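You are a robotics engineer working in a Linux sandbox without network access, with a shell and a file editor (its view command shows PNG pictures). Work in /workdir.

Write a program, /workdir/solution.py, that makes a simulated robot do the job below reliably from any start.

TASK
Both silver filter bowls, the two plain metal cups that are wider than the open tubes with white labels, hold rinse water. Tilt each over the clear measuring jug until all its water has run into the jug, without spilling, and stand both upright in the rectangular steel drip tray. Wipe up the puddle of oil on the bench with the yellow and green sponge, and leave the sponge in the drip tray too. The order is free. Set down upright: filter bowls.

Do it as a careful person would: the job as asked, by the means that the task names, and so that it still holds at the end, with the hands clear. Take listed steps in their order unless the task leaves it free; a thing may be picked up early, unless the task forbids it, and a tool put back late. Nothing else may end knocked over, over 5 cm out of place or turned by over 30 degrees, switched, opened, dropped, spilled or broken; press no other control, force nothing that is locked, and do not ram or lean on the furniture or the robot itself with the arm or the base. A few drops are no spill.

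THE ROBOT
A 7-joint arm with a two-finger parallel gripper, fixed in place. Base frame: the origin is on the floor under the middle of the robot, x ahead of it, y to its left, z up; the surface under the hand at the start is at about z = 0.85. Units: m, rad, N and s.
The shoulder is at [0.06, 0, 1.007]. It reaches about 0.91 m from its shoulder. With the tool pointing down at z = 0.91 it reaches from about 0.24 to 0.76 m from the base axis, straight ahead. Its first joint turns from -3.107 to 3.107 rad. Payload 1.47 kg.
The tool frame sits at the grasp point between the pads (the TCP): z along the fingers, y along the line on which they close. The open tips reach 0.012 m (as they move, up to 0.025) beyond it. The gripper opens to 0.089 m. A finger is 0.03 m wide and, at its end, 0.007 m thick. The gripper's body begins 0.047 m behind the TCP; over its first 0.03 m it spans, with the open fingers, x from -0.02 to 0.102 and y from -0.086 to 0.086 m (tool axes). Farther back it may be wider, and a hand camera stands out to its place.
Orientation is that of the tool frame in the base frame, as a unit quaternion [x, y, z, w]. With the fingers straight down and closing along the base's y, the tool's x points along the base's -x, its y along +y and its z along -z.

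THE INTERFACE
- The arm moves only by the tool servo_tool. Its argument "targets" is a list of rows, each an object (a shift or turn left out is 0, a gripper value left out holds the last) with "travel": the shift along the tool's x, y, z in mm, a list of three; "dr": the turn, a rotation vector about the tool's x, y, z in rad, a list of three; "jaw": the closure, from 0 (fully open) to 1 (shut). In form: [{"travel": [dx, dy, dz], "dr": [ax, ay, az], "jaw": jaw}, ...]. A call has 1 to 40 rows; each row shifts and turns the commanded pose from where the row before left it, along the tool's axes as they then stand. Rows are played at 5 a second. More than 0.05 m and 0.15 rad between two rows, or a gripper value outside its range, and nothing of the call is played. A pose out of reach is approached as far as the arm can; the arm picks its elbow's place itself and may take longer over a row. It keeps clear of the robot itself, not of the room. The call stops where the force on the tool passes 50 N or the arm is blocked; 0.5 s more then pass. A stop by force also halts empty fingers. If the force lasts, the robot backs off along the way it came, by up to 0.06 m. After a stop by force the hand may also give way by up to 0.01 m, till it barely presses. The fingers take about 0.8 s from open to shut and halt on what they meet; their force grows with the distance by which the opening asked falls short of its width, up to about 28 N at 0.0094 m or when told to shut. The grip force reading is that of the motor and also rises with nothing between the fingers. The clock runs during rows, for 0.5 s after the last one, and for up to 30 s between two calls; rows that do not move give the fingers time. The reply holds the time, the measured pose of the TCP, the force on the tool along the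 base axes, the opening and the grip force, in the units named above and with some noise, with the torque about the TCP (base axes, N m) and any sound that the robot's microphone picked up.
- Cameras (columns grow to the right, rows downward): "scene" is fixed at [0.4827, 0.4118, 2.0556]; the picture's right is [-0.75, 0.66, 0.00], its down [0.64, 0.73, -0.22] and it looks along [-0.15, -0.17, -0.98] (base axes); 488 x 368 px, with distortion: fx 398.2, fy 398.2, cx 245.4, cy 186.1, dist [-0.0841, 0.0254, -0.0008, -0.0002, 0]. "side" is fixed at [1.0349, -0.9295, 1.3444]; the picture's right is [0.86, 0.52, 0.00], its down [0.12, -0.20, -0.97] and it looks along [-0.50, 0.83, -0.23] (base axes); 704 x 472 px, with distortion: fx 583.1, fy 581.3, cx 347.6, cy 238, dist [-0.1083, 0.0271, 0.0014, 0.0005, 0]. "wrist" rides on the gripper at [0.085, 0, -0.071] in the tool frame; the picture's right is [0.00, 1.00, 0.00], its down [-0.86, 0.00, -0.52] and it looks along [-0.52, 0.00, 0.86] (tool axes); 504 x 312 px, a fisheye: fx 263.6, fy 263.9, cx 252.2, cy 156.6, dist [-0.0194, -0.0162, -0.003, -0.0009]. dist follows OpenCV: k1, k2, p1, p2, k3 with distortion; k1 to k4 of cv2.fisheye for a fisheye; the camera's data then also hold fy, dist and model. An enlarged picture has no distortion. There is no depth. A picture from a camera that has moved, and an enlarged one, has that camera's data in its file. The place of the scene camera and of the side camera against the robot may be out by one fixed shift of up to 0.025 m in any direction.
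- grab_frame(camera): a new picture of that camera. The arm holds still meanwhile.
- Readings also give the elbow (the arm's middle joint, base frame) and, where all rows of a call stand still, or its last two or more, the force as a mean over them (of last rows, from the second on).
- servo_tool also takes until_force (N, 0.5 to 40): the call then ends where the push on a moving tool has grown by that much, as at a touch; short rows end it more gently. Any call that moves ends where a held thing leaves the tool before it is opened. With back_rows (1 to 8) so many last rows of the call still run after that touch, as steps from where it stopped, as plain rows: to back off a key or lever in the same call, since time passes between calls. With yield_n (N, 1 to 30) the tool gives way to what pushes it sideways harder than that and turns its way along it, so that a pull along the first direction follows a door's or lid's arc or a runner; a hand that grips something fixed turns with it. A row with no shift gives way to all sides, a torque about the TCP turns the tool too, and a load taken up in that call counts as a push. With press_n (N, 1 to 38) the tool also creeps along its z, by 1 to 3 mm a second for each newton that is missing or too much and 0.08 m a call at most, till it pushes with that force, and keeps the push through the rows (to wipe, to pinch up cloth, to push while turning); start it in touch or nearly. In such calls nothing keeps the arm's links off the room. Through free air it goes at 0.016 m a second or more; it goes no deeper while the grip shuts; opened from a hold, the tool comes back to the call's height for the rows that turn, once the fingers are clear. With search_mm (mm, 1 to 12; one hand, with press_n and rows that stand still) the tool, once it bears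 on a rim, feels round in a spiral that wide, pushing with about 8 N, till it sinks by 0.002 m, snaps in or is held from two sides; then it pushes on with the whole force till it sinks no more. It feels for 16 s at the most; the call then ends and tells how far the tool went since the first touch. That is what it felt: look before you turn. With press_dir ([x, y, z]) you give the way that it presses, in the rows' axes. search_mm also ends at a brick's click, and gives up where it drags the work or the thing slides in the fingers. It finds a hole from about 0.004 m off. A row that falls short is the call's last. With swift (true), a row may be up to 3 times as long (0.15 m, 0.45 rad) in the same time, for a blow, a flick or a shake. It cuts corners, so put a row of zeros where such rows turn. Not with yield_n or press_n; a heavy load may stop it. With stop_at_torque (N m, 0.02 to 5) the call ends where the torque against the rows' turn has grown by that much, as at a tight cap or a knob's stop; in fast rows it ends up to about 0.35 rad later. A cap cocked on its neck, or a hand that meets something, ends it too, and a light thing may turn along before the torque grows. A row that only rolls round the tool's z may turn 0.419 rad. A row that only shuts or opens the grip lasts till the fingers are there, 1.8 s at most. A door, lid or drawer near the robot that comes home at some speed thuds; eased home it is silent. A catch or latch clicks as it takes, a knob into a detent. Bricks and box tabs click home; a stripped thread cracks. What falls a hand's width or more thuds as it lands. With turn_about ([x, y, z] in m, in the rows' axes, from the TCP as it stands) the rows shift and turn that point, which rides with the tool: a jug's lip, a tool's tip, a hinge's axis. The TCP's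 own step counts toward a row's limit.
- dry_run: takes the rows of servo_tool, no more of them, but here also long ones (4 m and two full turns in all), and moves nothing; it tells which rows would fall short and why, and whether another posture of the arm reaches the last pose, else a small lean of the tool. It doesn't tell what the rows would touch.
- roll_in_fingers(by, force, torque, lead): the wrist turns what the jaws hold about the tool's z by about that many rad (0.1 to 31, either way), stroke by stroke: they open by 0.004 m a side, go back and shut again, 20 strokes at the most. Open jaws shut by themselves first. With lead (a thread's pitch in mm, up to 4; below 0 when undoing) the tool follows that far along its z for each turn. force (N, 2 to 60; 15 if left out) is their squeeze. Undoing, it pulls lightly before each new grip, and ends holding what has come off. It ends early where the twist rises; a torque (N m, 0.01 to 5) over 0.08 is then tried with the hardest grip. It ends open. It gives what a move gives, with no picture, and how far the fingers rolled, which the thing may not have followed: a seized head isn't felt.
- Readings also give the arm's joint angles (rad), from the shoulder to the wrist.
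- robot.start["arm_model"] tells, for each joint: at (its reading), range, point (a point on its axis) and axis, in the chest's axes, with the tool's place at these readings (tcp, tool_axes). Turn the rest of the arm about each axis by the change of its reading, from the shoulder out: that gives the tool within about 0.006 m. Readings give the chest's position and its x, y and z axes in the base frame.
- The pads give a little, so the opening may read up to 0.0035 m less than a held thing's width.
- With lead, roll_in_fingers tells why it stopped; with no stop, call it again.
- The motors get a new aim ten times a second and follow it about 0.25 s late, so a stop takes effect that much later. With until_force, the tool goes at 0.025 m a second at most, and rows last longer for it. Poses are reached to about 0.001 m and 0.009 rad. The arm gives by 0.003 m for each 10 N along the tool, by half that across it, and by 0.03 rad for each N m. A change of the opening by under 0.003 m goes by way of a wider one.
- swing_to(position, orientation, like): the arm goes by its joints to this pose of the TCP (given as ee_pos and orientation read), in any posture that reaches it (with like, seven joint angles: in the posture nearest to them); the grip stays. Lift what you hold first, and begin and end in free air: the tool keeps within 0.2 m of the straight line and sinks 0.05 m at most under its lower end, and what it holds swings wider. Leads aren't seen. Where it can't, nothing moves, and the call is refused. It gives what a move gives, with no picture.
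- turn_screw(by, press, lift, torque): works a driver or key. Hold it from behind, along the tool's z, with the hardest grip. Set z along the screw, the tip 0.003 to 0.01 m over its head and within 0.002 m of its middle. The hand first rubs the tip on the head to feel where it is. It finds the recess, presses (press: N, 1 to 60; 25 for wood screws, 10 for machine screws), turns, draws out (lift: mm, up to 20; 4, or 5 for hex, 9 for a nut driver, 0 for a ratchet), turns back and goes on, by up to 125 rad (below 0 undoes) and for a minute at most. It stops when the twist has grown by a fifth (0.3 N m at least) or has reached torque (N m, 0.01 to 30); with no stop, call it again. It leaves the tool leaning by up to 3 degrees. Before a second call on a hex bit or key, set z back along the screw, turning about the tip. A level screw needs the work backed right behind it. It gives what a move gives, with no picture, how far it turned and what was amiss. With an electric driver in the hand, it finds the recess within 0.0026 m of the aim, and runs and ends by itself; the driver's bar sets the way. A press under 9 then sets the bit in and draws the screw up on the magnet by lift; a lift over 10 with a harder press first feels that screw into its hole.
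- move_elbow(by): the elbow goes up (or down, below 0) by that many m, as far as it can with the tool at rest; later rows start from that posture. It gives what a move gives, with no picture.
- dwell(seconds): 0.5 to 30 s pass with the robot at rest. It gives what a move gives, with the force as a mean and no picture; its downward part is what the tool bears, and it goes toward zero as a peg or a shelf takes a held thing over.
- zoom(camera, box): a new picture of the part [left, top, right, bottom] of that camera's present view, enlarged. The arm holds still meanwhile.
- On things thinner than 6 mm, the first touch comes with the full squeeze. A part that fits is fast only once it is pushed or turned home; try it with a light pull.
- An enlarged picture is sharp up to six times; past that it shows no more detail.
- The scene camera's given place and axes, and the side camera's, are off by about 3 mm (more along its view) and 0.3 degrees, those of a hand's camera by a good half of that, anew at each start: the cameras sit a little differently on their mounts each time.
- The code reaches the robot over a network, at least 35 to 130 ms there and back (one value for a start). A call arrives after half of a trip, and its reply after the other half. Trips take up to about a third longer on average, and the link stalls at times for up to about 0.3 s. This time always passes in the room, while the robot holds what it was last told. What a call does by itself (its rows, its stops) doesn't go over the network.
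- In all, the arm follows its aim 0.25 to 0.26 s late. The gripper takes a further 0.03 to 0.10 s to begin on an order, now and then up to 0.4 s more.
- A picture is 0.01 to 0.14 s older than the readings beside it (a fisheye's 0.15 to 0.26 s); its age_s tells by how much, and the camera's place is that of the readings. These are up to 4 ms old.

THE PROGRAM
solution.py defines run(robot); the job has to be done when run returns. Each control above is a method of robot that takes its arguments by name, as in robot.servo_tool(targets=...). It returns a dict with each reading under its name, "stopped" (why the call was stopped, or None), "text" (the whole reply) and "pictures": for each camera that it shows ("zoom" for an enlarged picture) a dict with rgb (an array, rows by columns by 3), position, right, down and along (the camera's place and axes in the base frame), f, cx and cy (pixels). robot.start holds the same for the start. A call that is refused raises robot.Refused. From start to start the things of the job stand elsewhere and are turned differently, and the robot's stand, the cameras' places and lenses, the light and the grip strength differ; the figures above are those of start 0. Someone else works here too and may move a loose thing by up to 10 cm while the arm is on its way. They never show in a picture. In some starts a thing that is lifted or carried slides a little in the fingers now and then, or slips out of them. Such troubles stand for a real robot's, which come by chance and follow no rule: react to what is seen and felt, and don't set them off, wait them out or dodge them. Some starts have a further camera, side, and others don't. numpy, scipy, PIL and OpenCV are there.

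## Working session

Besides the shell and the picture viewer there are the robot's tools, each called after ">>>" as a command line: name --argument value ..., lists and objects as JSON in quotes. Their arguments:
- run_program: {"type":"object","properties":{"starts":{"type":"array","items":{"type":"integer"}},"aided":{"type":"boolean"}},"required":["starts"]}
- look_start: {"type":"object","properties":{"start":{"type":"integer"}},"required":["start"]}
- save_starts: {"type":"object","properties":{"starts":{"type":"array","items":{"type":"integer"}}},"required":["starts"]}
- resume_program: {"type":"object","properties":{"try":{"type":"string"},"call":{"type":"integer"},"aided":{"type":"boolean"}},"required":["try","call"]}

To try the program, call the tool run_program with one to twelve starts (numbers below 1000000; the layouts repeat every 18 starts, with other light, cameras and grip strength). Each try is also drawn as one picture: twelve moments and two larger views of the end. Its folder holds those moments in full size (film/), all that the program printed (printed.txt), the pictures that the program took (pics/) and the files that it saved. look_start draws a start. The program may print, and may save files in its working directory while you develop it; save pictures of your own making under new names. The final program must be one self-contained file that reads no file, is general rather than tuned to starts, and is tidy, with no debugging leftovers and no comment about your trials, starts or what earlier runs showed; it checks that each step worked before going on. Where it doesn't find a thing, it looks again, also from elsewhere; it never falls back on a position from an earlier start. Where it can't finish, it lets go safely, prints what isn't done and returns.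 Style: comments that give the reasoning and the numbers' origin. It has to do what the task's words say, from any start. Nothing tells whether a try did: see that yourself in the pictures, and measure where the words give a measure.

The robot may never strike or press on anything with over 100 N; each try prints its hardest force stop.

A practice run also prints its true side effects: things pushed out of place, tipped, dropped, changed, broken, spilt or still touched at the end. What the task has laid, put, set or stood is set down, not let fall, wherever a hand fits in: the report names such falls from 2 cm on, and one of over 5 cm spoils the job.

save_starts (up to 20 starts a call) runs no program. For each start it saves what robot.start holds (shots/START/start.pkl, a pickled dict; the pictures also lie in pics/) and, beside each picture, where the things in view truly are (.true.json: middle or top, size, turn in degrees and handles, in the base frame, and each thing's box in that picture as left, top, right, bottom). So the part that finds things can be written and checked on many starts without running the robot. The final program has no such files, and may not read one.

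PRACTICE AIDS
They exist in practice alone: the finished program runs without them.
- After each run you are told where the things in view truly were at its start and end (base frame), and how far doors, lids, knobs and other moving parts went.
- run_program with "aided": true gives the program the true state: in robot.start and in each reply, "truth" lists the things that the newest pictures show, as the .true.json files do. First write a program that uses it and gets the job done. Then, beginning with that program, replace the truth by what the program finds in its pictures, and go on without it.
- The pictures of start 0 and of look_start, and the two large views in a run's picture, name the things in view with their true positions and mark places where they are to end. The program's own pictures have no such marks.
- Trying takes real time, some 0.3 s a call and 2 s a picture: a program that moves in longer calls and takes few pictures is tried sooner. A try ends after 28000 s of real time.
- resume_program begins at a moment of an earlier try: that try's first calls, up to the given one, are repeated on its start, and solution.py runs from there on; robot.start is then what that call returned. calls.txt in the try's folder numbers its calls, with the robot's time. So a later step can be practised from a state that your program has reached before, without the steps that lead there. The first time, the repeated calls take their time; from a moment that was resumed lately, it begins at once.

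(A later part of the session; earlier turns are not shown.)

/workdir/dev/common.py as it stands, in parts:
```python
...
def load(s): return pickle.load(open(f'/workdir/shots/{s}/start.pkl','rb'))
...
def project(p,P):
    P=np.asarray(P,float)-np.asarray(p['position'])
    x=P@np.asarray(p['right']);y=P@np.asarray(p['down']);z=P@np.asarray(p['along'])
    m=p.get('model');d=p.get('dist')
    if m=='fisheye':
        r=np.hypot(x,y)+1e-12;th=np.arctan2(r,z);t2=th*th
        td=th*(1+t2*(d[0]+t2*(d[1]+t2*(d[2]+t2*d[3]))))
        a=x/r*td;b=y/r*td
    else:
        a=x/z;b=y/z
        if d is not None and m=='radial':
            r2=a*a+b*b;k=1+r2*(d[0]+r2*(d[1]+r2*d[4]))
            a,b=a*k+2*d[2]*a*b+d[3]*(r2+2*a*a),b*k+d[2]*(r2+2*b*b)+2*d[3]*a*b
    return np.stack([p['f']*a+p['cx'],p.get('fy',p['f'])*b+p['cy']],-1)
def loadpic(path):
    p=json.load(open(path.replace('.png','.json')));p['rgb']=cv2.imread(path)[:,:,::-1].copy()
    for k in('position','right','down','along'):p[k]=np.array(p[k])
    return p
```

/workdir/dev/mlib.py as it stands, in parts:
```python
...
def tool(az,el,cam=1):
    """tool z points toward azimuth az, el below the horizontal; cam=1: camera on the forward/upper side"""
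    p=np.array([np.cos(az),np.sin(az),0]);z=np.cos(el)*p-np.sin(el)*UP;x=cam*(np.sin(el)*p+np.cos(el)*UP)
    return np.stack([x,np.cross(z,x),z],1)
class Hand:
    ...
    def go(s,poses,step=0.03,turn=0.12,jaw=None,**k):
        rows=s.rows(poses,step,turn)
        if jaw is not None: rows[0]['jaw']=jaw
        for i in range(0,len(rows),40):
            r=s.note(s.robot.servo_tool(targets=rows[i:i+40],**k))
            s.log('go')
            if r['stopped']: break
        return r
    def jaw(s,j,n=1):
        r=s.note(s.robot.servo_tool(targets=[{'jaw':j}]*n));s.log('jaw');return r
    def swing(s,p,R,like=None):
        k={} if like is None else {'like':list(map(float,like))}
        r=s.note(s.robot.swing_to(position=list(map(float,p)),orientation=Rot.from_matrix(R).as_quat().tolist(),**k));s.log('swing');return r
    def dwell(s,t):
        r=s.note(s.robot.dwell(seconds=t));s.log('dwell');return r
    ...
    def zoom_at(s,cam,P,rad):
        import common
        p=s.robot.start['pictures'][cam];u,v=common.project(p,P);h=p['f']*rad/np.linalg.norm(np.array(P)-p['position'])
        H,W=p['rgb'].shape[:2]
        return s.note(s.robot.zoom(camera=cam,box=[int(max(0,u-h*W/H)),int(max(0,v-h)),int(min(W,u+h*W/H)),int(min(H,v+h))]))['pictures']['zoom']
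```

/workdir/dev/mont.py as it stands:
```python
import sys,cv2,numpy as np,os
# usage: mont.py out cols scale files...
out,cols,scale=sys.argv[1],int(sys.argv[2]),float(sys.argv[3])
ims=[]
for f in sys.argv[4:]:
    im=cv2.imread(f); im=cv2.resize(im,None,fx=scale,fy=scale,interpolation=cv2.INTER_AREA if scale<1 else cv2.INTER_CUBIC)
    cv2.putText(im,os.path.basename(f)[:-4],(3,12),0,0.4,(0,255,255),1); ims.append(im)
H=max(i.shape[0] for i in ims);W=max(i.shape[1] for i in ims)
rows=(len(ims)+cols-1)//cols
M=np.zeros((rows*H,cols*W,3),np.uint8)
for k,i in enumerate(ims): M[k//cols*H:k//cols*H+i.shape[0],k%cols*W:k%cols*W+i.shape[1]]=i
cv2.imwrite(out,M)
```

>>> run_program --starts '[8]' --aided true

```text
start 8: the program ran to its end; ended at 10 s after 16 calls; force stops 0; side effects: sponge was laid on the spill, not wiped over it; picture: runs/003_start8/film.png
truly, at the start (base frame, m): filter bowl middle [0.382, 0.154, 0.91], turned -77.0 degrees; measuring jug middle [0.505, 0.067, 0.922], turned 45.0 degrees; drip tray top [0.666, -0.147, 0.854], turned 141.0 degrees; filter bowl middle [0.259, 0.224, 0.91], turned 59.0 degrees; sponge middle [0.532, 0.475, 0.866]
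truly, at the end (base frame, m): filter bowl middle [0.382, 0.154, 0.91], turned -77.0 degrees; measuring jug middle [0.505, 0.067, 0.922], turned 45.0 degrees; drip tray top [0.666, -0.147, 0.854], turned 141.0 degrees; filter bowl middle [0.259, 0.224, 0.91], turned 59.0 degrees; sponge middle [0.532, 0.475, 0.866]; filter housing middle [0.735, 0.191, 0.995], turned -41.0 degrees; nut middle [0.39, 0.518, 0.868], turned -5.0 degrees; steel parts dish middle [0.382, 0.538, 0.871], turned -45.0 degrees; nut middle [0.363, 0.545, 0.868], turned -45.0 degrees
swing clock=3.3 ee_pos=[0.3999, 0.2004, 1.1501] force=[-0.3, 0.5, -1.0] wrist_tor=[0.0, 0.01, 0.01] opening=0.089 grip_forc=0.1 joint ang=[0.911, -0.258, -0.309, 1.766, -0.08, 1.623, 0.665]
go clock=6.7 ee_pos=[0.4001, 0.2, 1.1499] force=[-1.1, 0.4, -0.7] wrist_tor=[-0.04, 0.01, 0.02] opening=0.089 grip_forc=0.0 joint ang=[0.677, -0.248, -0.119, 1.772, -0.03, 1.614, 2.197]
jaw clock=7.7 ee_pos=[0.4001, 0.2, 1.1499] force=[-0.2, 0.2, 0.5] mean forc=[-0.12, -0.04, -0.15] wrist_tor=[0.03, 0.04, -0.01] opening=0.0706 grip_forc=0.0 joint ang=[0.677, -0.248, -0.119, 1.772, -0.031, 1.614, 2.196]
jaw clock=8.9 ee_pos=[0.4, 0.2, 1.1499] force=[0.4, 0.6, -0.3] mean forc=[0.09, -0.03, 0.34] wrist_tor=[-0.01, -0.02, 0.01] opening=0.0528 grip_forc=0.1 joint ang=[0.677, -0.248, -0.119, 1.772, -0.031, 1.614, 2.196]
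jaw clock=10.3 ee_pos=[0.4001, 0.2, 1.1499] force=[0.0, 1.4, 0.6] mean forc=[-0.11, -0.03, 0.02] wrist_tor=[0.0, 0.03, 0.01] opening=0.0 grip_forc=20.7 joint ang=[0.677, -0.248, -0.119, 1.772, -0.031, 1.614, 2.196]
```

```bash
cd /workdir/dev; cat > meas.py <<'E'
from common import *
import glob
fs=sorted(glob.glob('/workdir/runs/003_start8/pics/*zoom.png'))
def planeview(p,C,w,h0,h1,res,step):
    d=np.array(C)-p['position'];d[2]=0;d/=np.linalg.norm(d);r=np.array([d[1],-d[0],0])
    a=np.arange(-w,w,res);b=np.arange(h1,h0,-res);A,B=np.meshgrid(a,b)
    uv=project(p,np.array(C)+A[...,None]*r+B[...,None]*[0,0,1]).astype(np.float32)
    im=cv2.remap(p['rgb'][:,:,::-1].copy(),uv[...,0],uv[...,1],cv2.INTER_CUBIC)
    o=im.copy()
    for g in np.arange(-0.4,0.4,step):
        x=int(round((g+w)/res));y=int(round((h1-g)/res));c=(0,0,255) if abs(g)<1e-6 else (0,200,200)
        cv2.line(o,(x,0),(x,2000),c,1);cv2.line(o,(0,y),(2000,y),c,1)
        cv2.putText(im,'%d'%round(g*1000),(x,10),0,0.3,(0,255,255));cv2.putText(im,'%d'%round(g*1000),(0,y),0,0.3,(0,255,255))
    return cv2.addWeighted(im,0.7,o,0.3,0)
ims=[planeview(loadpic(f),[0.4,0.2,1.15],0.11,-0.04,0.24,0.0005,0.02) for f in (fs[6],fs[7],fs[8],fs[9])]
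a=np.hstack(ims)
ims=[planeview(loadpic(fs[0]),[0.382,0.154,0.85],0.066,-0.02,0.148,0.0003,0.02),planeview(loadpic(fs[1]),[0.505,0.067,0.85],0.088,-0.03,0.194,0.0004,0.02),planeview(loadpic(fs[4]),[0.532,0.475,0.85],0.066,-0.05,0.118,0.0003,0.02),planeview(loadpic(fs[5]),[0.735,0.191,0.85],0.154,-0.05,0.342,0.0007,0.05)]
b=np.hstack([cv2.resize(i,(440,560)) for i in ims])
cv2.imwrite('m.png',np.vstack([cv2.resize(a,(1760,560)),b]))
E
python3 meas.py
```

```text
(no output)
```

View /workdir/dev/m.png

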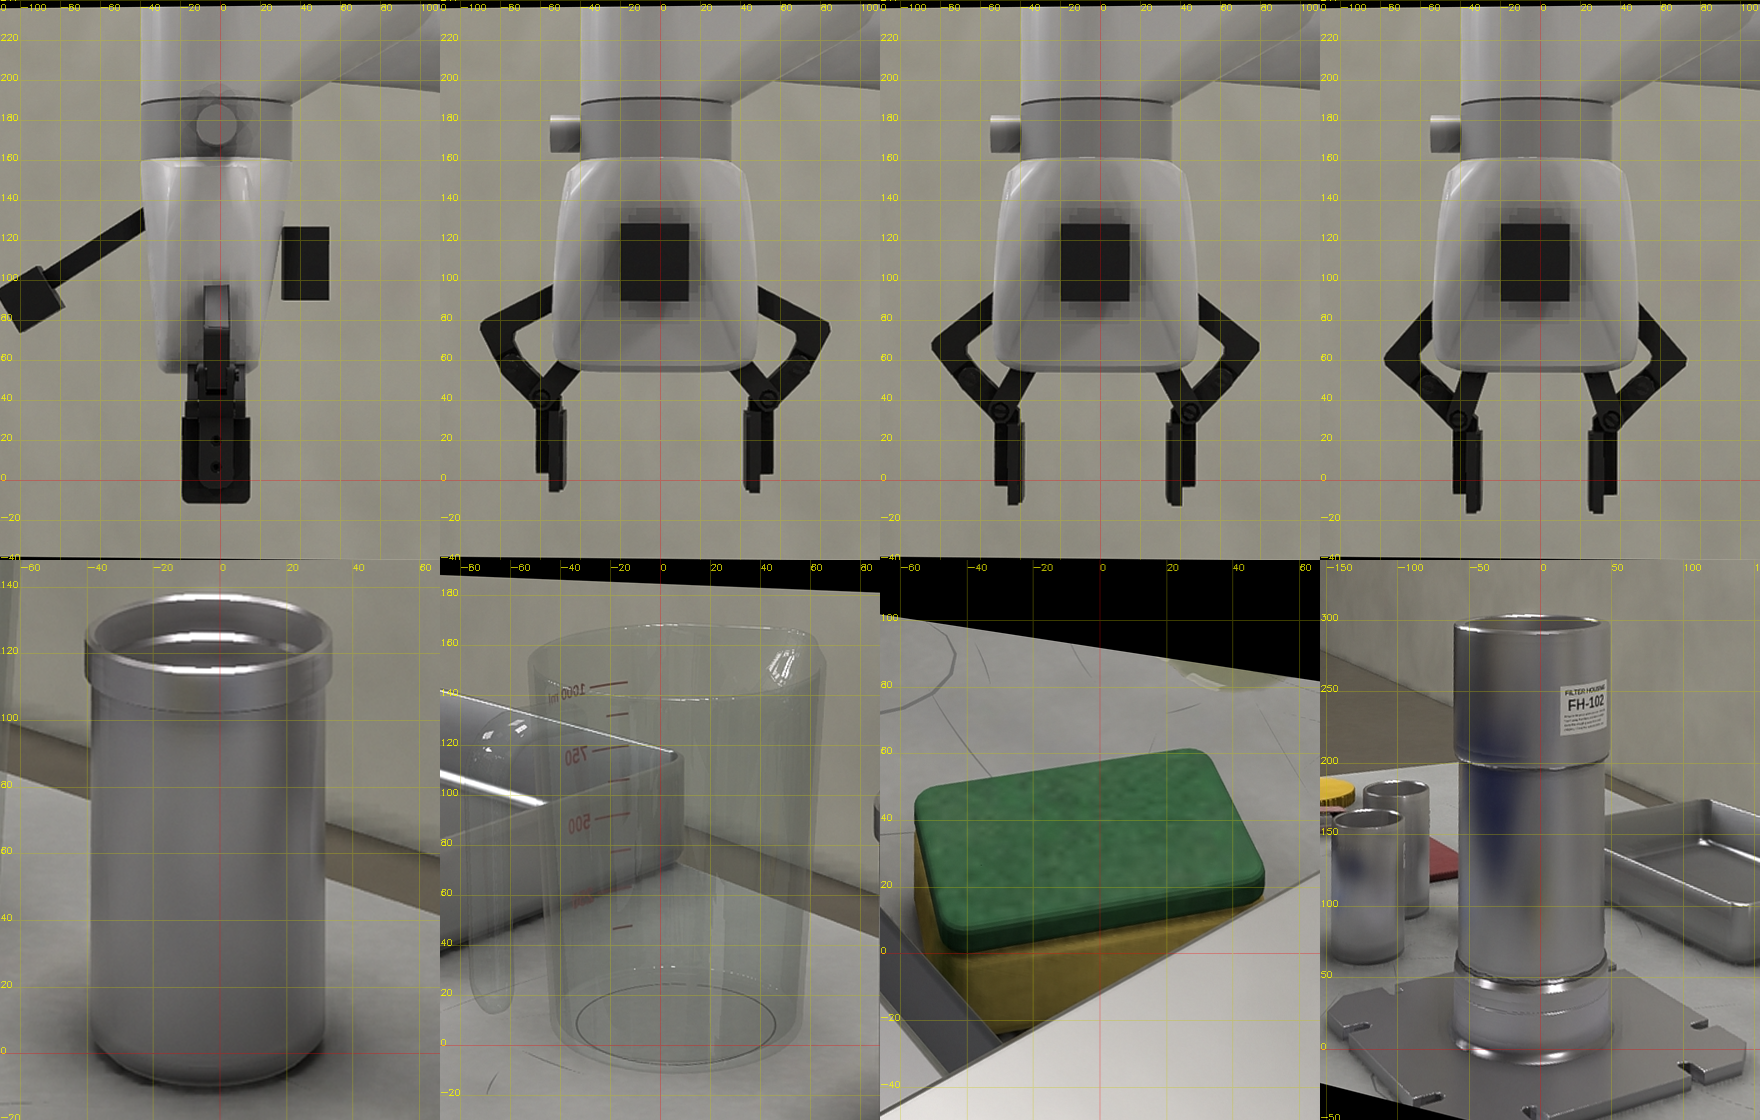

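```bash
cd /workdir; cat >> dev/mlib.py <<'E'

def rotm(axis,ang):
    K=np.array([[0,-axis[2],axis[1]],[axis[2],0,-axis[0]],[-axis[1],axis[0],0]])
    a=np.asarray(ang)[...,None,None]
    return np.eye(3)+np.sin(a)*K+(1-np.cos(a))*(K@K)
class Arm:
    def __init__(s,start):
        m=start['arm_model'];c=np.array(start['chest position'])
        s.at=np.array(m['at']);s.lim=np.array(m['range']);s.pt=np.array(m['point'])+c
        s.ax=np.array(m['axis']);s.ax/=np.linalg.norm(s.ax,axis=1)[:,None]
        s.tcp=np.array(m['tcp'])+c;s.R0=Rot.from_quat(start['orientation']).as_matrix()
    def fk(s,q):
        q=np.atleast_2d(q);n=len(q);R=np.tile(np.eye(3),(n,1,1));t=np.zeros((n,3));P=[];A=[]
        for j in range(7):
            P.append(R@s.pt[j]+t);A.append(R@s.ax[j])
            R=R@rotm(s.ax[j],q[:,j]-s.at[j]);t=P[-1]-R@s.pt[j]
        return R@s.tcp+t,R@s.R0,np.stack(P,1),np.stack(A,1)
    def jac(s,q):
        p,R,P,A=s.fk(q)
        return p,R,np.concatenate([np.cross(A,p[:,None]-P),A],2).transpose(0,2,1)
    def ik(s,q,p1,R1,it=40):
        q=np.atleast_2d(q).astype(float).copy()
        for i in range(it):
            p,R,J=s.jac(q)
            e=np.concatenate([p1-p,Rot.from_matrix(R1@R.transpose(0,2,1)).as_rotvec()],1)
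            dq=(J.transpose(0,2,1)@np.linalg.solve(J@J.transpose(0,2,1)+1e-4*np.eye(6),e[...,None]))[...,0]
            dq/=np.maximum(1,np.abs(dq).max(1,keepdims=True)/0.3)
            q=np.clip(q+dq,s.lim[:,0],s.lim[:,1])
        return q,np.linalg.norm(e,axis=1)
E
cat > solution.py <<'E'
import sys,pickle; sys.path.insert(0,'/workdir/dev')
from mlib import *
D=np.radians
def run(robot):
    h=Hand(robot);arm=Arm(robot.start);rec=[]
    log0=h.log
    def log(w): rec.append((w,h.p,h.R,h.q)); log0(w)
    h.log=log
    B=np.array([0.376,0.12,0.85]);J=np.array([0.541,0.032,0.995])
    az=D(-100);be=D(30);R=tool(az,be)
    G=B+[0,0,0.12-0.037]-0.01*R[:,2]
    pre=G-0.07*R[:,2]
    q,e=arm.ik([0.9,0,0,1.3,0,1.3,-0.6],pre+[0,0,0.15],R);print(q,e)
    h.swing(pre+[0,0,0.15],R,q[0]);robot.grab_frame(camera='wrist')
    h.go([(pre,R)]);robot.grab_frame(camera='wrist')
    h.go([(G,R)],step=0.015);robot.grab_frame(camera='wrist');h.dwell(3)
    h.jaw(1);h.zoom_at('side',G,0.12)
    h.go([(G+[0,0,0.17],R)],step=0.015);h.dwell(4);robot.grab_frame(camera='wrist')
    lip=R.T@(B+[0,0,0.12]+0.037*np.array([np.cos(az),np.sin(az),0])-G)
    az=D(-75);p=np.array([np.cos(az),np.sin(az),0])
    def pose(t):
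        R=tool(az,be+D(t));L=J+np.interp(t,[0,30,50,120],[-0.02,-0.02,-0.02,-0.015])*p+[0,0,np.interp(t,[0,30,50,70,120],[0.14,0.11,0.06,0.04,0.035])]
        return L-R@lip,R
    h.go([pose(0)],step=0.015,turn=0.06);robot.grab_frame(camera='wrist')
    for t in range(10,121,10):
        h.go([pose(t-5),pose(t)],step=0.01,turn=0.03);h.dwell(3)
        if t>=50 and t%20==10: robot.grab_frame(camera='wrist');h.zoom_at('side',J,0.17)
    for t in (90,60,30,0): h.go([pose(t+20),pose(t+10),pose(t)])
    h.dwell(4);robot.grab_frame(camera='wrist')
    R=tool(D(-20),be);G=np.array([0.80,-0.245,0.854+0.12-0.037])-0.01*R[:,2]
    h.go([(G+[0,0,0.17],R)]);robot.grab_frame(camera='wrist')
    h.go([(G+[0,0,0.015],R)]);h.go([(G-[0,0,0.01],R)],step=0.003,until_force=4);h.dwell(1)
    h.jaw(0);h.go([(h.p-0.08*R[:,2],R)]);h.go([(h.p+[0,0,0.1],R)]);h.zoom_at('scene',J,0.15)
    pickle.dump(rec,open('rec.pkl','wb'))
E
```

```text
(no output)
```

>>> run_program --starts '[7]' --aided true

```text
start 7: the program ran to its end; ended at 119 s after 61 calls; force stops 0; side effects: sponge was laid on the spill, not wiped over it; picture: runs/004_start7/film.png
truly, at the start (base frame, m): filter bowl middle [0.376, 0.12, 0.91], turned -25.0 degrees; measuring jug middle [0.541, 0.032, 0.922], turned 45.0 degrees; drip tray top [0.755, -0.225, 0.854], turned 155.0 degrees; filter bowl middle [0.269, 0.269, 0.91], turned -174.0 degrees; sponge middle [0.541, 0.411, 0.866]
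truly, at the end (base frame, m): filter bowl middle [0.803, -0.247, 0.914], turned 57.0 degrees; measuring jug middle [0.541, 0.032, 0.922], turned 45.0 degrees; drip tray top [0.755, -0.225, 0.854], turned 155.0 degrees; filter bowl middle [0.269, 0.269, 0.91], turned -174.0 degrees; sponge middle [0.541, 0.411, 0.866]; drip tray middle [0.755, -0.225, 0.875], turned 155.0 degrees; metal sleeve middle [0.866, -0.031, 0.905], turned -33.0 degrees; metal sleeve middle [0.972, -0.053, 0.905], turned -43.0 degrees; scouring pad middle [1.025, -0.183, 0.855]; metal sleeve middle [0.951, 0.046, 0.905], turned -53.0 degrees; filter housing middle [0.771, 0.156, 0.995], turned -41.0 degrees
truly, parts that move: tare key slides from 0 (shut) to 2 (open) mm: -0 at the start, -0 to -0 on the way, -0 at the end; sander trigger turns from 0 (shut) to 6 (open) degrees: -0 at the start, -0 to -0 on the way, -0 at the end
os=[0.5227, 0.1004, 1.068] force=[-0.3, 0.4, -2.3] wrist_tor=[-0.08, -0.03, -0.01] opening=0.0715 grip_forc=26.9 joint ang=[0.089, -0.023, 0.122, 1.777, 0.003, 1.384, 1.522]
go clock=99.0 ee_pos=[0.5215, 0.1052, 1.1] force=[-0.4, -0.4, -2.5] wrist_tor=[-0.02, 0.0, -0.02] opening=0.0715 grip_forc=26.7 joint ang=[0.222, 0.026, 0.262, 1.695, -0.513, 1.555, 1.833]
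go clock=100.8 ee_pos=[0.5249, 0.0949, 1.1033] force=[0.6, -0.1, -1.8] wrist_tor=[-0.01, 0.02, -0.01] opening=0.0715 grip_forc=27.0 joint ang=[0.347, 0.134, 0.332, 1.761, -0.976, 1.756, 2.066]
dwell clock=105.4 ee_pos=[0.5248, 0.0944, 1.1032] force=[0.3, -0.3, -2.3] mean forc=[0.03, 0.09, -2.31] wrist_tor=[0.01, -0.03, 0.02] opening=0.0715 grip_forc=26.9 joint ang=[0.346, 0.133, 0.332, 1.761, -0.976, 1.756, 2.066]
go clock=109.2 ee_pos=[0.7895, -0.2405, 1.1125] force=[-1.0, 1.8, -1.7] wrist_tor=[0.0, 0.02, 0.01] opening=0.0715 grip_forc=27.3 joint ang=[-0.567, 0.469, 0.255, 1.534, -0.616, 0.117, 0.517]
go clock=111.3 ee_pos=[0.7932, -0.2429, 0.9544] force=[0.4, -0.5, -2.1] wrist_tor=[0.02, 0.03, 0.04] opening=0.0715 grip_forc=26.1 joint ang=[-0.143, 0.714, -0.368, 1.604, -0.717, -0.284, 0.869]
go stopped=stopped in row 8: the force on the tool changed by as much as was asked; the commanded pose now lies on the row's line, as far along as the tool got clock=113.5 ee_pos=[0.7915, -0.2424, 0.9438] force=[0.3, 0.3, 0.2] wrist_tor=[-0.02, 0.04, -0.01] opening=0.0715 grip_forc=26.4 joint ang=[-0.113, 0.737, -0.41, 1.618, -0.686, -0.316, 0.864] stopped in row 8=the force on the tool changed by as much as was asked; the commanded pose now lies on the row's line, as far along as the tool got
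dwell clock=115.2 ee_pos=[0.7919, -0.2433, 0.9438] force=[-0.4, -0.6, -2.1] mean forc=[0.3, 0.11, -1.62] wrist_tor=[0.0, 0.04, 0.02] opening=0.0715 grip_forc=26.7 joint ang=[-0.12, 0.737, -0.403, 1.613, -0.689, -0.312, 0.864]
jaw clock=116.2 ee_pos=[0.792, -0.2432, 0.9441] force=[-0.3, 0.0, 0.3] mean forc=[0.03, -0.28, -0.62] wrist_tor=[0.01, 0.02, 0.0] opening=0.0888 grip_forc=0.2 joint ang=[-0.12, 0.737, -0.401, 1.613, -0.689, -0.312, 0.864]
go clock=117.6 ee_pos=[0.727, -0.2208, 0.9842] force=[-0.3, 0.2, 0.0] wrist_tor=[0.0, -0.01, 0.03] opening=0.0888 grip_forc=0.0 joint ang=[0.082, 0.494, -0.595, 1.944, -0.646, -0.375, 0.798]
go clock=119.0 ee_pos=[0.7272, -0.2191, 1.0843] force=[0.6, 0.9, -0.2] wrist_tor=[0.01, -0.01, -0.05] opening=0.0888 grip_forc=0.1 joint ang=[-0.457, 0.271, 0.059, 1.866, -0.724, -0.054, 0.684]
```

```bash
cd /workdir; python3 - <<'E'
import re
for l in open('runs/004_start7/printed.txt').read().split('\n')[:40]:
    l=re.sub(r' force=\[[^]]*\]','',l); l=l.replace('ee_pos=','').replace('joint ang=','').replace('opening=','').replace('grip_forc=','').replace('clock=','').replace('wrist_tor=','T').replace('mean forc=','F')
    if l.startswith('dwell'): l=l[:l.rfind('[')]
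    print(l)
E
cd runs/004_start7/pics; ls *.png | tr '\n' ' '; python3 /workdir/dev/mont.py /workdir/dev/m.png 4 0.8 $(ls *wrist.png | tail -n +2); python3 /workdir/dev/mont.py /workdir/dev/m2.png 3 0.75 *zoom.png
```

```text
[[ 0.50624943  0.3486132   0.48583191  1.38437461 -0.68762024  2.38486102
   2.52824052]] [7.87872804e-16]
swing 6.1 [0.3884, 0.1883, 1.1228] T[0.02, 0.02, -0.03] 0.0888 0.0 [0.562, 0.34, 0.412, 1.388, -0.675, 2.372, 2.515]
go 7.9 [0.3849, 0.1881, 0.9726] T[0.01, 0.02, 0.0] 0.0888 0.1 [0.497, 0.408, 0.433, 1.714, -0.586, 2.04, 2.74]
go 9.7 [0.378, 0.1304, 0.9393] T[0.02, -0.01, 0.05] 0.0888 0.2 [0.415, 0.293, 0.401, 1.967, -0.595, 1.864, 2.738]
dwell 13.5 [0.3786, 0.1304, 0.939] F[0.0, -0.06, -0.17] T[-0.03, -0.03, 0.0] 0.0888 0.0 
jaw 15.2 [0.3783, 0.1305, 0.939] F[-0.12, -0.09, -0.05] T[-0.03, 0.02, -0.05] 0.0717 27.7 [0.415, 0.293, 0.401, 1.967, -0.595, 1.862, 2.738]
go 18.5 [0.3797, 0.1279, 1.1077] T[0.01, 0.0, 0.0] 0.0717 27.4 [0.44, 0.136, 0.405, 1.693, -0.651, 2.213, 2.463]
dwell 23.1 [0.3797, 0.1278, 1.108] F[0.05, 0.08, -3.72] T[0.03, -0.02, -0.01] 0.0717 27.4 
go 26.0 [0.5246, 0.0941, 1.102] T[0.08, 0.0, 0.01] 0.0717 27.0 [0.335, 0.131, 0.342, 1.763, -0.972, 1.752, 2.063]
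go 28.0 [0.5237, 0.1002, 1.1013] T[-0.02, 0.01, -0.01] 0.0717 27.5 [0.3, 0.101, 0.33, 1.724, -0.836, 1.691, 2.009]
dwell 31.6 [0.5236, 0.1005, 1.1014] F[0.0, 0.1, -3.86] T[-0.01, 0.01, -0.02] 0.0717 27.3 
go 33.6 [0.5202, 0.1028, 1.1014] T[-0.05, 0.0, 0.01] 0.0717 26.9 [0.255, 0.045, 0.304, 1.721, -0.674, 1.606, 1.923]
dwell 37.3 [0.5204, 0.1026, 1.1012] F[0.15, -0.04, -3.81] T[-0.05, -0.01, -0.04] 0.0717 27.0 
go 39.1 [0.5211, 0.1042, 1.1003] T[-0.03, -0.03, -0.02] 0.0717 27.0 [0.211, 0.019, 0.269, 1.703, -0.513, 1.546, 1.836]
dwell 42.8 [0.5211, 0.1045, 1.1001] F[0.04, -0.05, -3.84] T[-0.03, -0.01, 0.02] 0.0717 27.3 
go 44.6 [0.5228, 0.1053, 1.0856] T[-0.07, 0.02, 0.02] 0.0717 27.2 [0.168, 0.003, 0.229, 1.726, -0.349, 1.47, 1.749]
dwell 48.2 [0.5227, 0.1054, 1.0852] F[0.01, 0.03, -3.79] T[-0.07, -0.01, -0.02] 0.0715 26.6 
go 50.1 [0.5218, 0.1028, 1.0684] T[-0.1, -0.03, 0.01] 0.0715 27.0 [0.124, -0.023, 0.18, 1.782, -0.173, 1.389, 1.646]
dwell 53.7 [0.5219, 0.103, 1.0686] F[0.01, -0.01, -3.88] T[-0.12, -0.01, -0.02] 0.0715 27.4 
go 55.9 [0.5222, 0.1008, 1.0698] T[-0.08, 0.01, 0.02] 0.0715 27.3 [0.082, -0.023, 0.129, 1.772, 0.007, 1.391, 1.518]
dwell 59.5 [0.5225, 0.1005, 1.069] F[0.0, 0.06, -3.63] T[-0.11, -0.05, 0.0] 0.0715 27.4 
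go 61.4 [0.5229, 0.0937, 1.0666] T[-0.18, -0.03, 0.0] 0.0715 26.5 [0.035, -0.005, 0.079, 1.765, 0.175, 1.417, 1.393]
dwell 65.0 [0.5228, 0.094, 1.0672] F[-0.06, 0.08, -3.49] T[-0.11, -0.03, 0.03] 0.0715 26.8 
go 67.1 [0.5262, 0.0868, 1.073] T[-0.12, -0.01, -0.02] 0.0715 26.8 [-0.016, 0.03, 0.031, 1.724, 0.342, 1.48, 1.279]
dwell 70.8 [0.5262, 0.087, 1.0733] F[-0.01, 0.05, -3.01] T[-0.12, -0.02, -0.02] 0.0715 26.5 
go 72.6 [0.5294, 0.0794, 1.0786] T[-0.1, -0.02, 0.01] 0.0715 26.7 [-0.07, 0.084, -0.009, 1.674, 0.49, 1.573, 1.185]
dwell 76.2 [0.5293, 0.0794, 1.0784] F[-0.05, -0.18, -2.51] T[-0.04, -0.04, -0.01] 0.0715 26.7 
go 78.4 [0.531, 0.0702, 1.0843] T[-0.07, -0.06, -0.01] 0.0715 27.2 [-0.131, 0.141, -0.042, 1.637, 0.634, 1.672, 1.098]
dwell 82.0 [0.5308, 0.0704, 1.0835] F[0.18, 0.04, -2.41] T[-0.07, -0.02, 0.02] 0.0715 26.8 
go 83.9 [0.5325, 0.0607, 1.0839] T[-0.07, -0.05, -0.01] 0.0715 26.2 [-0.194, 0.22, -0.063, 1.602, 0.761, 1.784, 1.037]
dwell 87.5 [0.5324, 0.0611, 1.0843] F[0.08, 0.0, -2.41] T[-0.08, 0.01, 0.03] 0.0715 26.5 
go 89.6 [0.5359, 0.0516, 1.0861] T[-0.06, -0.03, 0.0] 0.0715 26.9 [-0.26, 0.307, -0.07, 1.559, 0.881, 1.897, 0.991]
dwell 93.3 [0.5359, 0.0519, 1.0863] F[-0.04, -0.05, -2.32] T[-0.08, -0.04, -0.03] 0.0715 26.7 
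go 95.1 [0.5288, 0.0791, 1.0786] T[-0.06, -0.05, -0.05] 0.0715 26.8 [-0.066, 0.082, -0.016, 1.677, 0.492, 1.573, 1.187]
go 97.1 [0.5227, 0.1004, 1.068] T[-0.08, -0.03, -0.01] 0.0715 26.9 [0.089, -0.023, 0.122, 1.777, 0.003, 1.384, 1.522]
go 99.0 [0.5215, 0.1052, 1.1] T[-0.02, 0.0, -0.02] 0.0715 26.7 [0.222, 0.026, 0.262, 1.695, -0.513, 1.555, 1.833]
go 100.8 [0.5249, 0.0949, 1.1033] T[-0.01, 0.02, -0.01] 0.0715 27.0 [0.347, 0.134, 0.332, 1.761, -0.976, 1.756, 2.066]
dwell 105.4 [0.5248, 0.0944, 1.1032] F[0.03, 0.09, -2.31] T[0.01, -0.03, 0.02] 0.0715 26.9 
go 109.2 [0.7895, -0.2405, 1.1125] T[0.0, 0.02, 0.01] 0.0715 27.3 [-0.567, 0.469, 0.255, 1.534, -0.616, 0.117, 0.517]
000_scene.png 000_side.png 000_wrist.png 003_wrist.png 005_wrist.png 007_wrist.png 011_zoom.png 015_wrist.png 017_wrist.png 033_wrist.png 034_zoom.png 041_wrist.png 042_zoom.png 049_wrist.png 050_zoom.png 057_wrist.png 058_zoom.png 069_wrist.png 071_wrist.png 080_zoom.png 
```

View /workdir/dev/m.png

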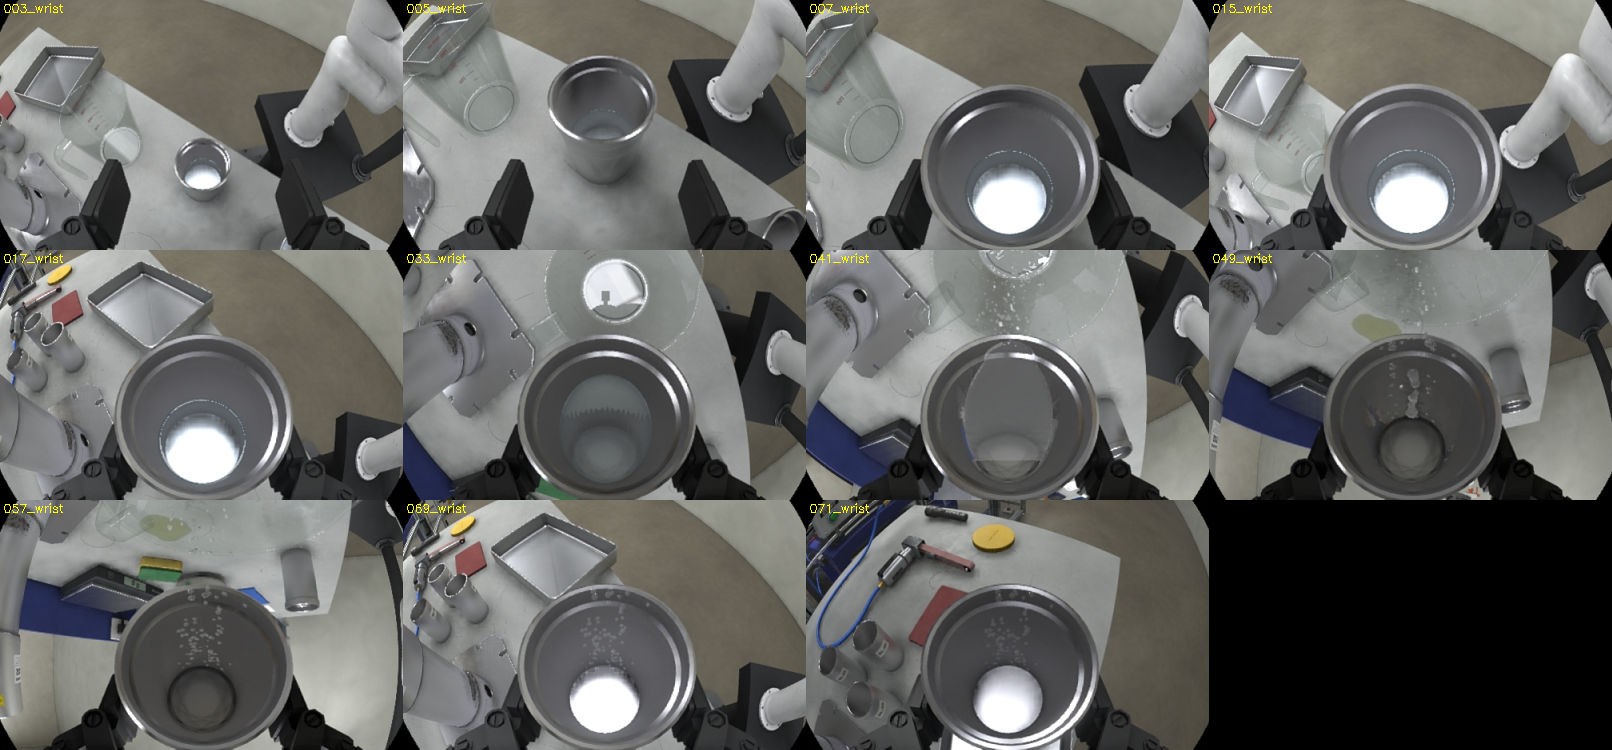

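View /workdir/dev/m2.png

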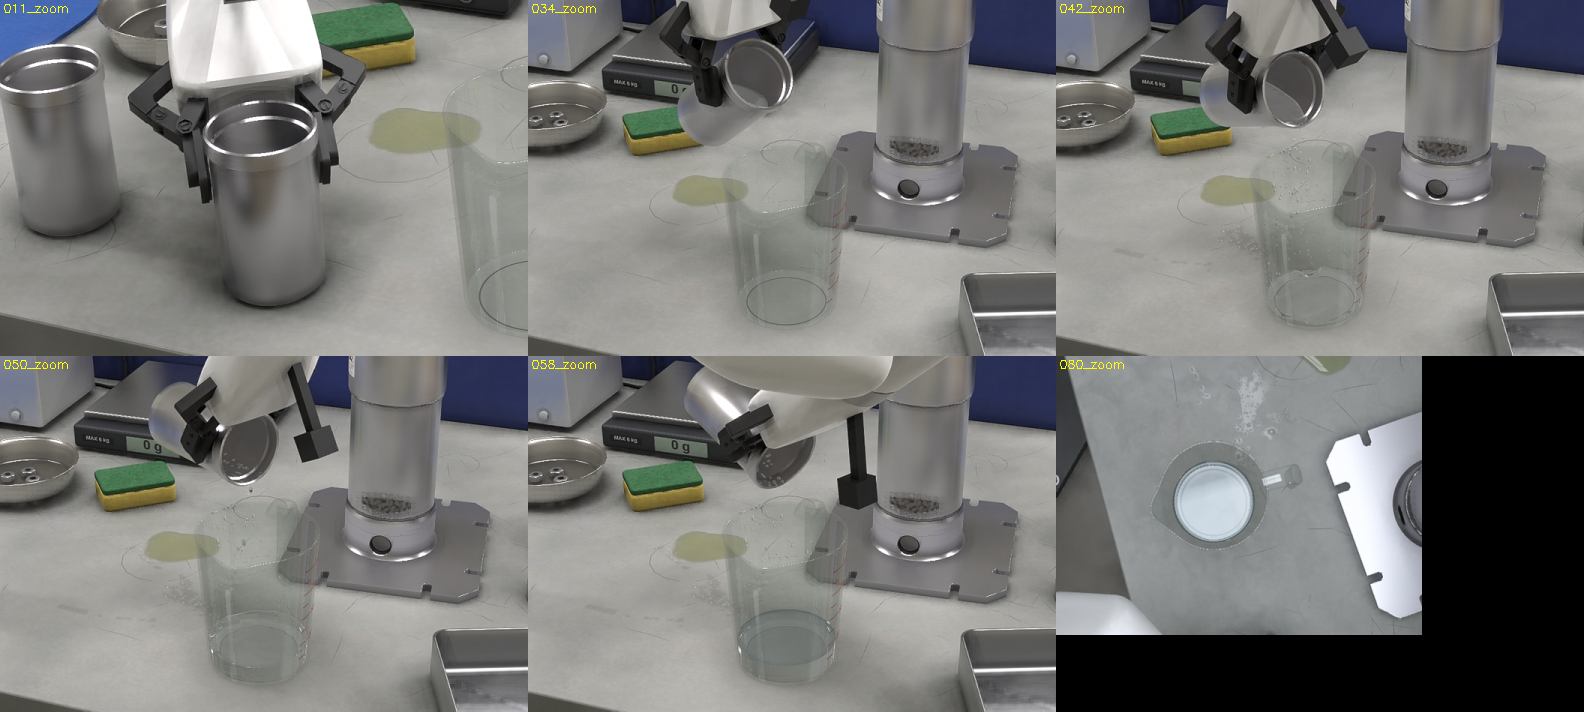

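```bash
cd /workdir/runs/004_start7/pics; python3 - <<'E'
import cv2,numpy as np
a=cv2.imread('042_zoom.png')[30:460,130:470];b=cv2.imread('080_zoom.png')[0:280,100:360];c=cv2.imread('041_wrist.png')[0:250,120:380]
f=lambda i:cv2.resize(i,None,fx=700/i.shape[0],fy=700/i.shape[0],interpolation=cv2.INTER_CUBIC)
cv2.imwrite('/workdir/dev/m.png',np.hstack([f(a),f(b),f(c)]))
E
```

```text
(no output)
```

View /workdir/dev/m.png

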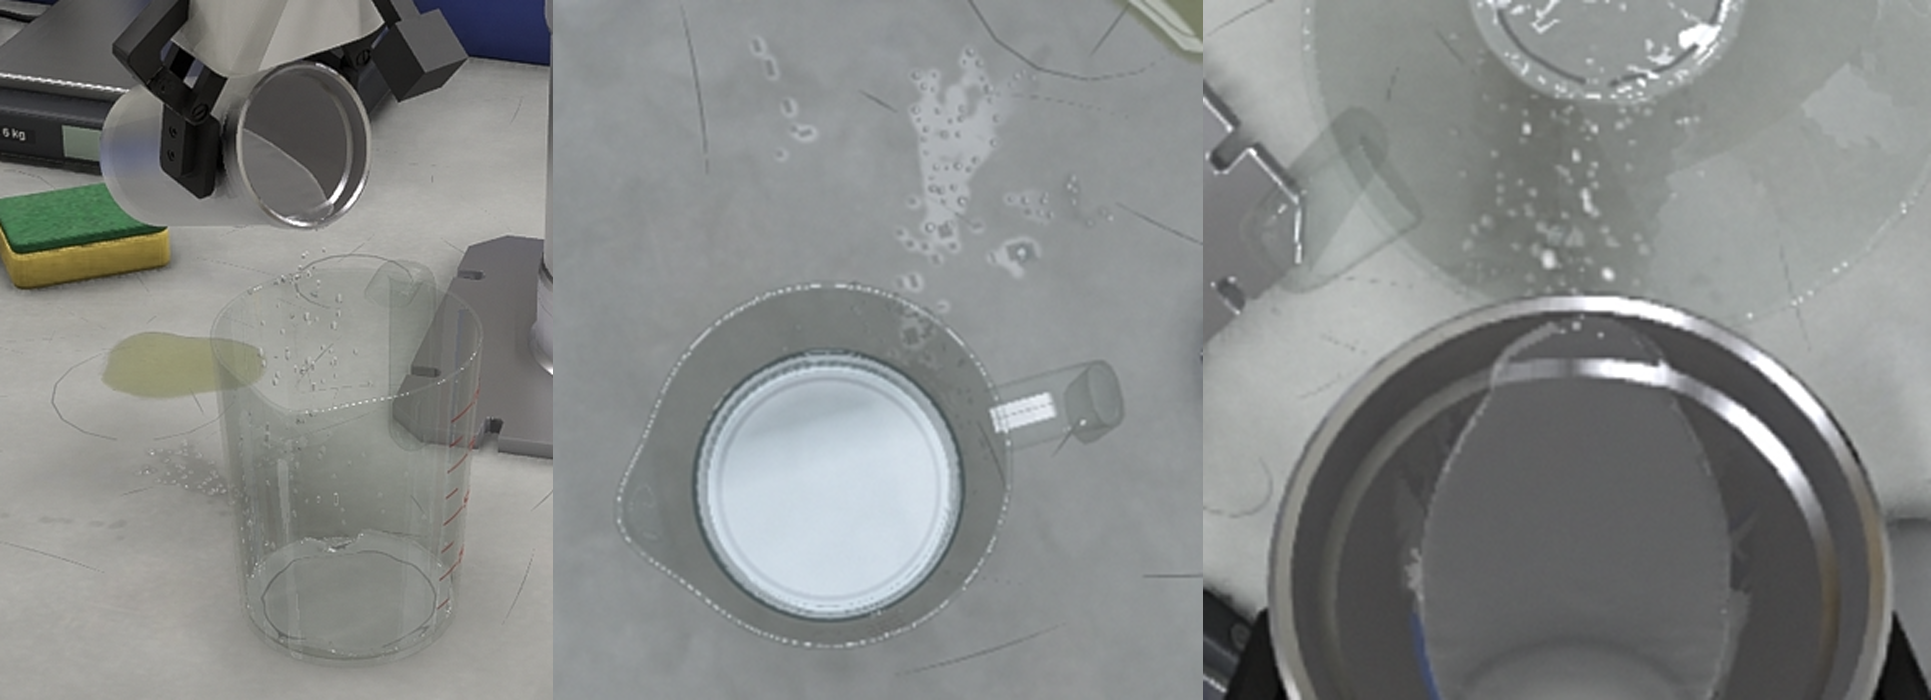

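```bash
cd /workdir; sed -n 8,18p runs/004_start7/calls.txt; cat > dev/pourtest.tpl <<'E'
import sys,pickle; sys.path.insert(0,'/workdir/dev')
from mlib import *
import common
D=np.radians
RATE=@RATE@
def run(robot):
    h=Hand(robot);st=common.load(7)
    def zoom_at(cam,P,rad):
        p=st['pictures'][cam];u,v=common.project(p,P);hh=p['f']*rad/np.linalg.norm(np.array(P)-p['position'])
        return robot.zoom(camera=cam,box=[int(u-hh*1.3),int(v-hh),int(u+hh*1.3),int(v+hh)])
    B=np.array([0.376,0.12,0.85]);J=np.array([0.541,0.032,0.995])
    az=D(-100);be=D(30);R=tool(az,be)
    G=B+[0,0,0.12-0.037]-0.01*R[:,2]
    lip=R.T@(B+[0,0,0.12]+0.037*np.array([np.cos(az),np.sin(az),0])-G)
    az=D(-75);p=np.array([np.cos(az),np.sin(az),0])
    def pose(t):
        R=tool(az,be+D(t));L=J+np.interp(t,[0,60,90,120],@OFF@)*p+[0,0,np.interp(t,[0,30,45,60,75,90,120],[0.14,0.115,0.072,0.047,0.028,0.018,0.025])]
        return L-R@lip,R
    h.go([pose(0)]);h.go([pose(t) for t in range(4,45,4)],step=0.05,turn=0.149);h.dwell(1)
    h.go([pose(t) for t in np.arange(44+RATE,112,RATE)],step=0.05,turn=0.149)
    zoom_at('side',J,0.17)
    h.dwell(4);robot.grab_frame(camera='wrist');h.dwell(4);robot.grab_frame(camera='wrist')
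    h.go([pose(t) for t in range(104,-1,-8)],step=0.05,turn=0.149)
    h.dwell(4);robot.grab_frame(camera='wrist')
    h.go([(np.array([0.35,-0.25,1.15]),h.R)]);zoom_at('scene',J-[0,0,0.12],0.17)
E
sed -e 's/@RATE@/5/; s/@OFF@/[-0.0,-0.0,-0.015,-0.015]/' dev/pourtest.tpl > solution.py
```

```text
8 15.2 s servo_tool
9 15.4 s zoom
10 18.5 s servo_tool
11 23.1 s dwell
12 23.2 s grab_frame
13 26.0 s servo_tool
14 26.1 s grab_frame
15 28.0 s servo_tool
16 31.6 s dwell
17 33.6 s servo_tool
18 37.3 s dwell
```

>>> resume_program --try "004_start7" --call 13 --aided true

```text
start 7: the program ran to its end; ended at 56 s after 14 calls; force stops 0; side effects: bowl is still touched; sponge was laid on the spill, not wiped over it; picture: runs/005_start7/film.png
truly, at the start (base frame, m): filter bowl middle [0.376, 0.12, 0.91], turned -25.0 degrees; measuring jug middle [0.541, 0.032, 0.922], turned 45.0 degrees; drip tray top [0.755, -0.225, 0.854], turned 155.0 degrees; filter bowl middle [0.269, 0.269, 0.91], turned -174.0 degrees; sponge middle [0.541, 0.411, 0.866]
truly, at the end (base frame, m): filter bowl middle [0.353, -0.262, 1.123], turned 1.0 degrees; measuring jug middle [0.541, 0.032, 0.922], turned 45.0 degrees; drip tray top [0.755, -0.225, 0.854], turned 155.0 degrees; filter bowl middle [0.269, 0.269, 0.91], turned -174.0 degrees; sponge middle [0.541, 0.411, 0.866]
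truly, parts that move: tare key slides from 0 (shut) to 2 (open) mm: -0 at the start, -0 to -0 on the way, -0 at the end
go clock=26.8 ee_pos=[0.5299, 0.0764, 1.1038] force=[0.4, 0.2, -3.0] wrist_tor=[0.06, -0.01, -0.01] opening=0.0715 grip_forc=27.3 joint ang=[0.312, 0.115, 0.323, 1.784, -0.983, 1.724, 2.049]
go clock=29.7 ee_pos=[0.5252, 0.0851, 1.0782] force=[0.6, 0.2, -3.4] wrist_tor=[-0.08, -0.02, -0.01] opening=0.0715 grip_forc=27.0 joint ang=[0.138, -0.023, 0.182, 1.77, -0.286, 1.417, 1.674]
dwell clock=31.3 ee_pos=[0.5254, 0.0856, 1.0782] force=[0.0, 0.1, -3.5] mean forc=[0.15, 0.28, -3.8] wrist_tor=[-0.06, -0.05, 0.0] opening=0.0715 grip_forc=26.8 joint ang=[0.138, -0.019, 0.18, 1.765, -0.281, 1.421, 1.67]
go clock=34.5 ee_pos=[0.5335, 0.0615, 1.0713] force=[1.1, 0.9, -2.5] wrist_tor=[-0.1, -0.01, 0.0] opening=0.0709 grip_forc=26.4 joint ang=[-0.178, 0.215, -0.07, 1.632, 0.747, 1.744, 1.019]
dwell clock=39.3 ee_pos=[0.5334, 0.0614, 1.0709] force=[0.1, -0.8, -2.6] mean forc=[-0.1, -0.06, -2.29] wrist_tor=[-0.08, -0.04, -0.02] opening=0.0709 grip_forc=26.3 joint ang=[-0.178, 0.215, -0.07, 1.632, 0.747, 1.744, 1.021]
dwell clock=44.1 ee_pos=[0.5334, 0.0614, 1.0709] force=[0.8, -0.2, -1.3] mean forc=[-0.06, 0.1, -2.51] wrist_tor=[-0.1, 0.0, 0.0] opening=0.0709 grip_forc=26.7 joint ang=[-0.178, 0.215, -0.07, 1.632, 0.747, 1.744, 1.021]
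go clock=47.7 ee_pos=[0.5288, 0.0755, 1.1033] force=[-0.4, -0.1, -2.7] wrist_tor=[0.02, 0.02, 0.03] opening=0.0709 grip_forc=27.3 joint ang=[0.319, 0.098, 0.309, 1.803, -0.979, 1.703, 2.047]
dwell clock=52.3 ee_pos=[0.529, 0.0751, 1.1035] force=[0.6, 0.0, -2.3] mean forc=[0.18, 0.05, -2.39] wrist_tor=[0.0, 0.01, 0.03] opening=0.0709 grip_forc=26.7 joint ang=[0.319, 0.098, 0.309, 1.801, -0.977, 1.703, 2.046]
go clock=55.7 ee_pos=[0.3496, -0.2511, 1.1521] force=[0.1, 0.2, -2.8] wrist_tor=[0.04, 0.0, 0.01] opening=0.0709 grip_forc=26.7 joint ang=[0.031, -0.852, -0.218, 2.538, -1.218, 1.203, 1.504]
```

```bash
cd /workdir/runs/005_start7/pics; python3 /workdir/dev/mont.py /workdir/dev/m.png 3 0.9 $(ls *.png | grep -v '^000' | tail -5)
```

```text
(no output)
```

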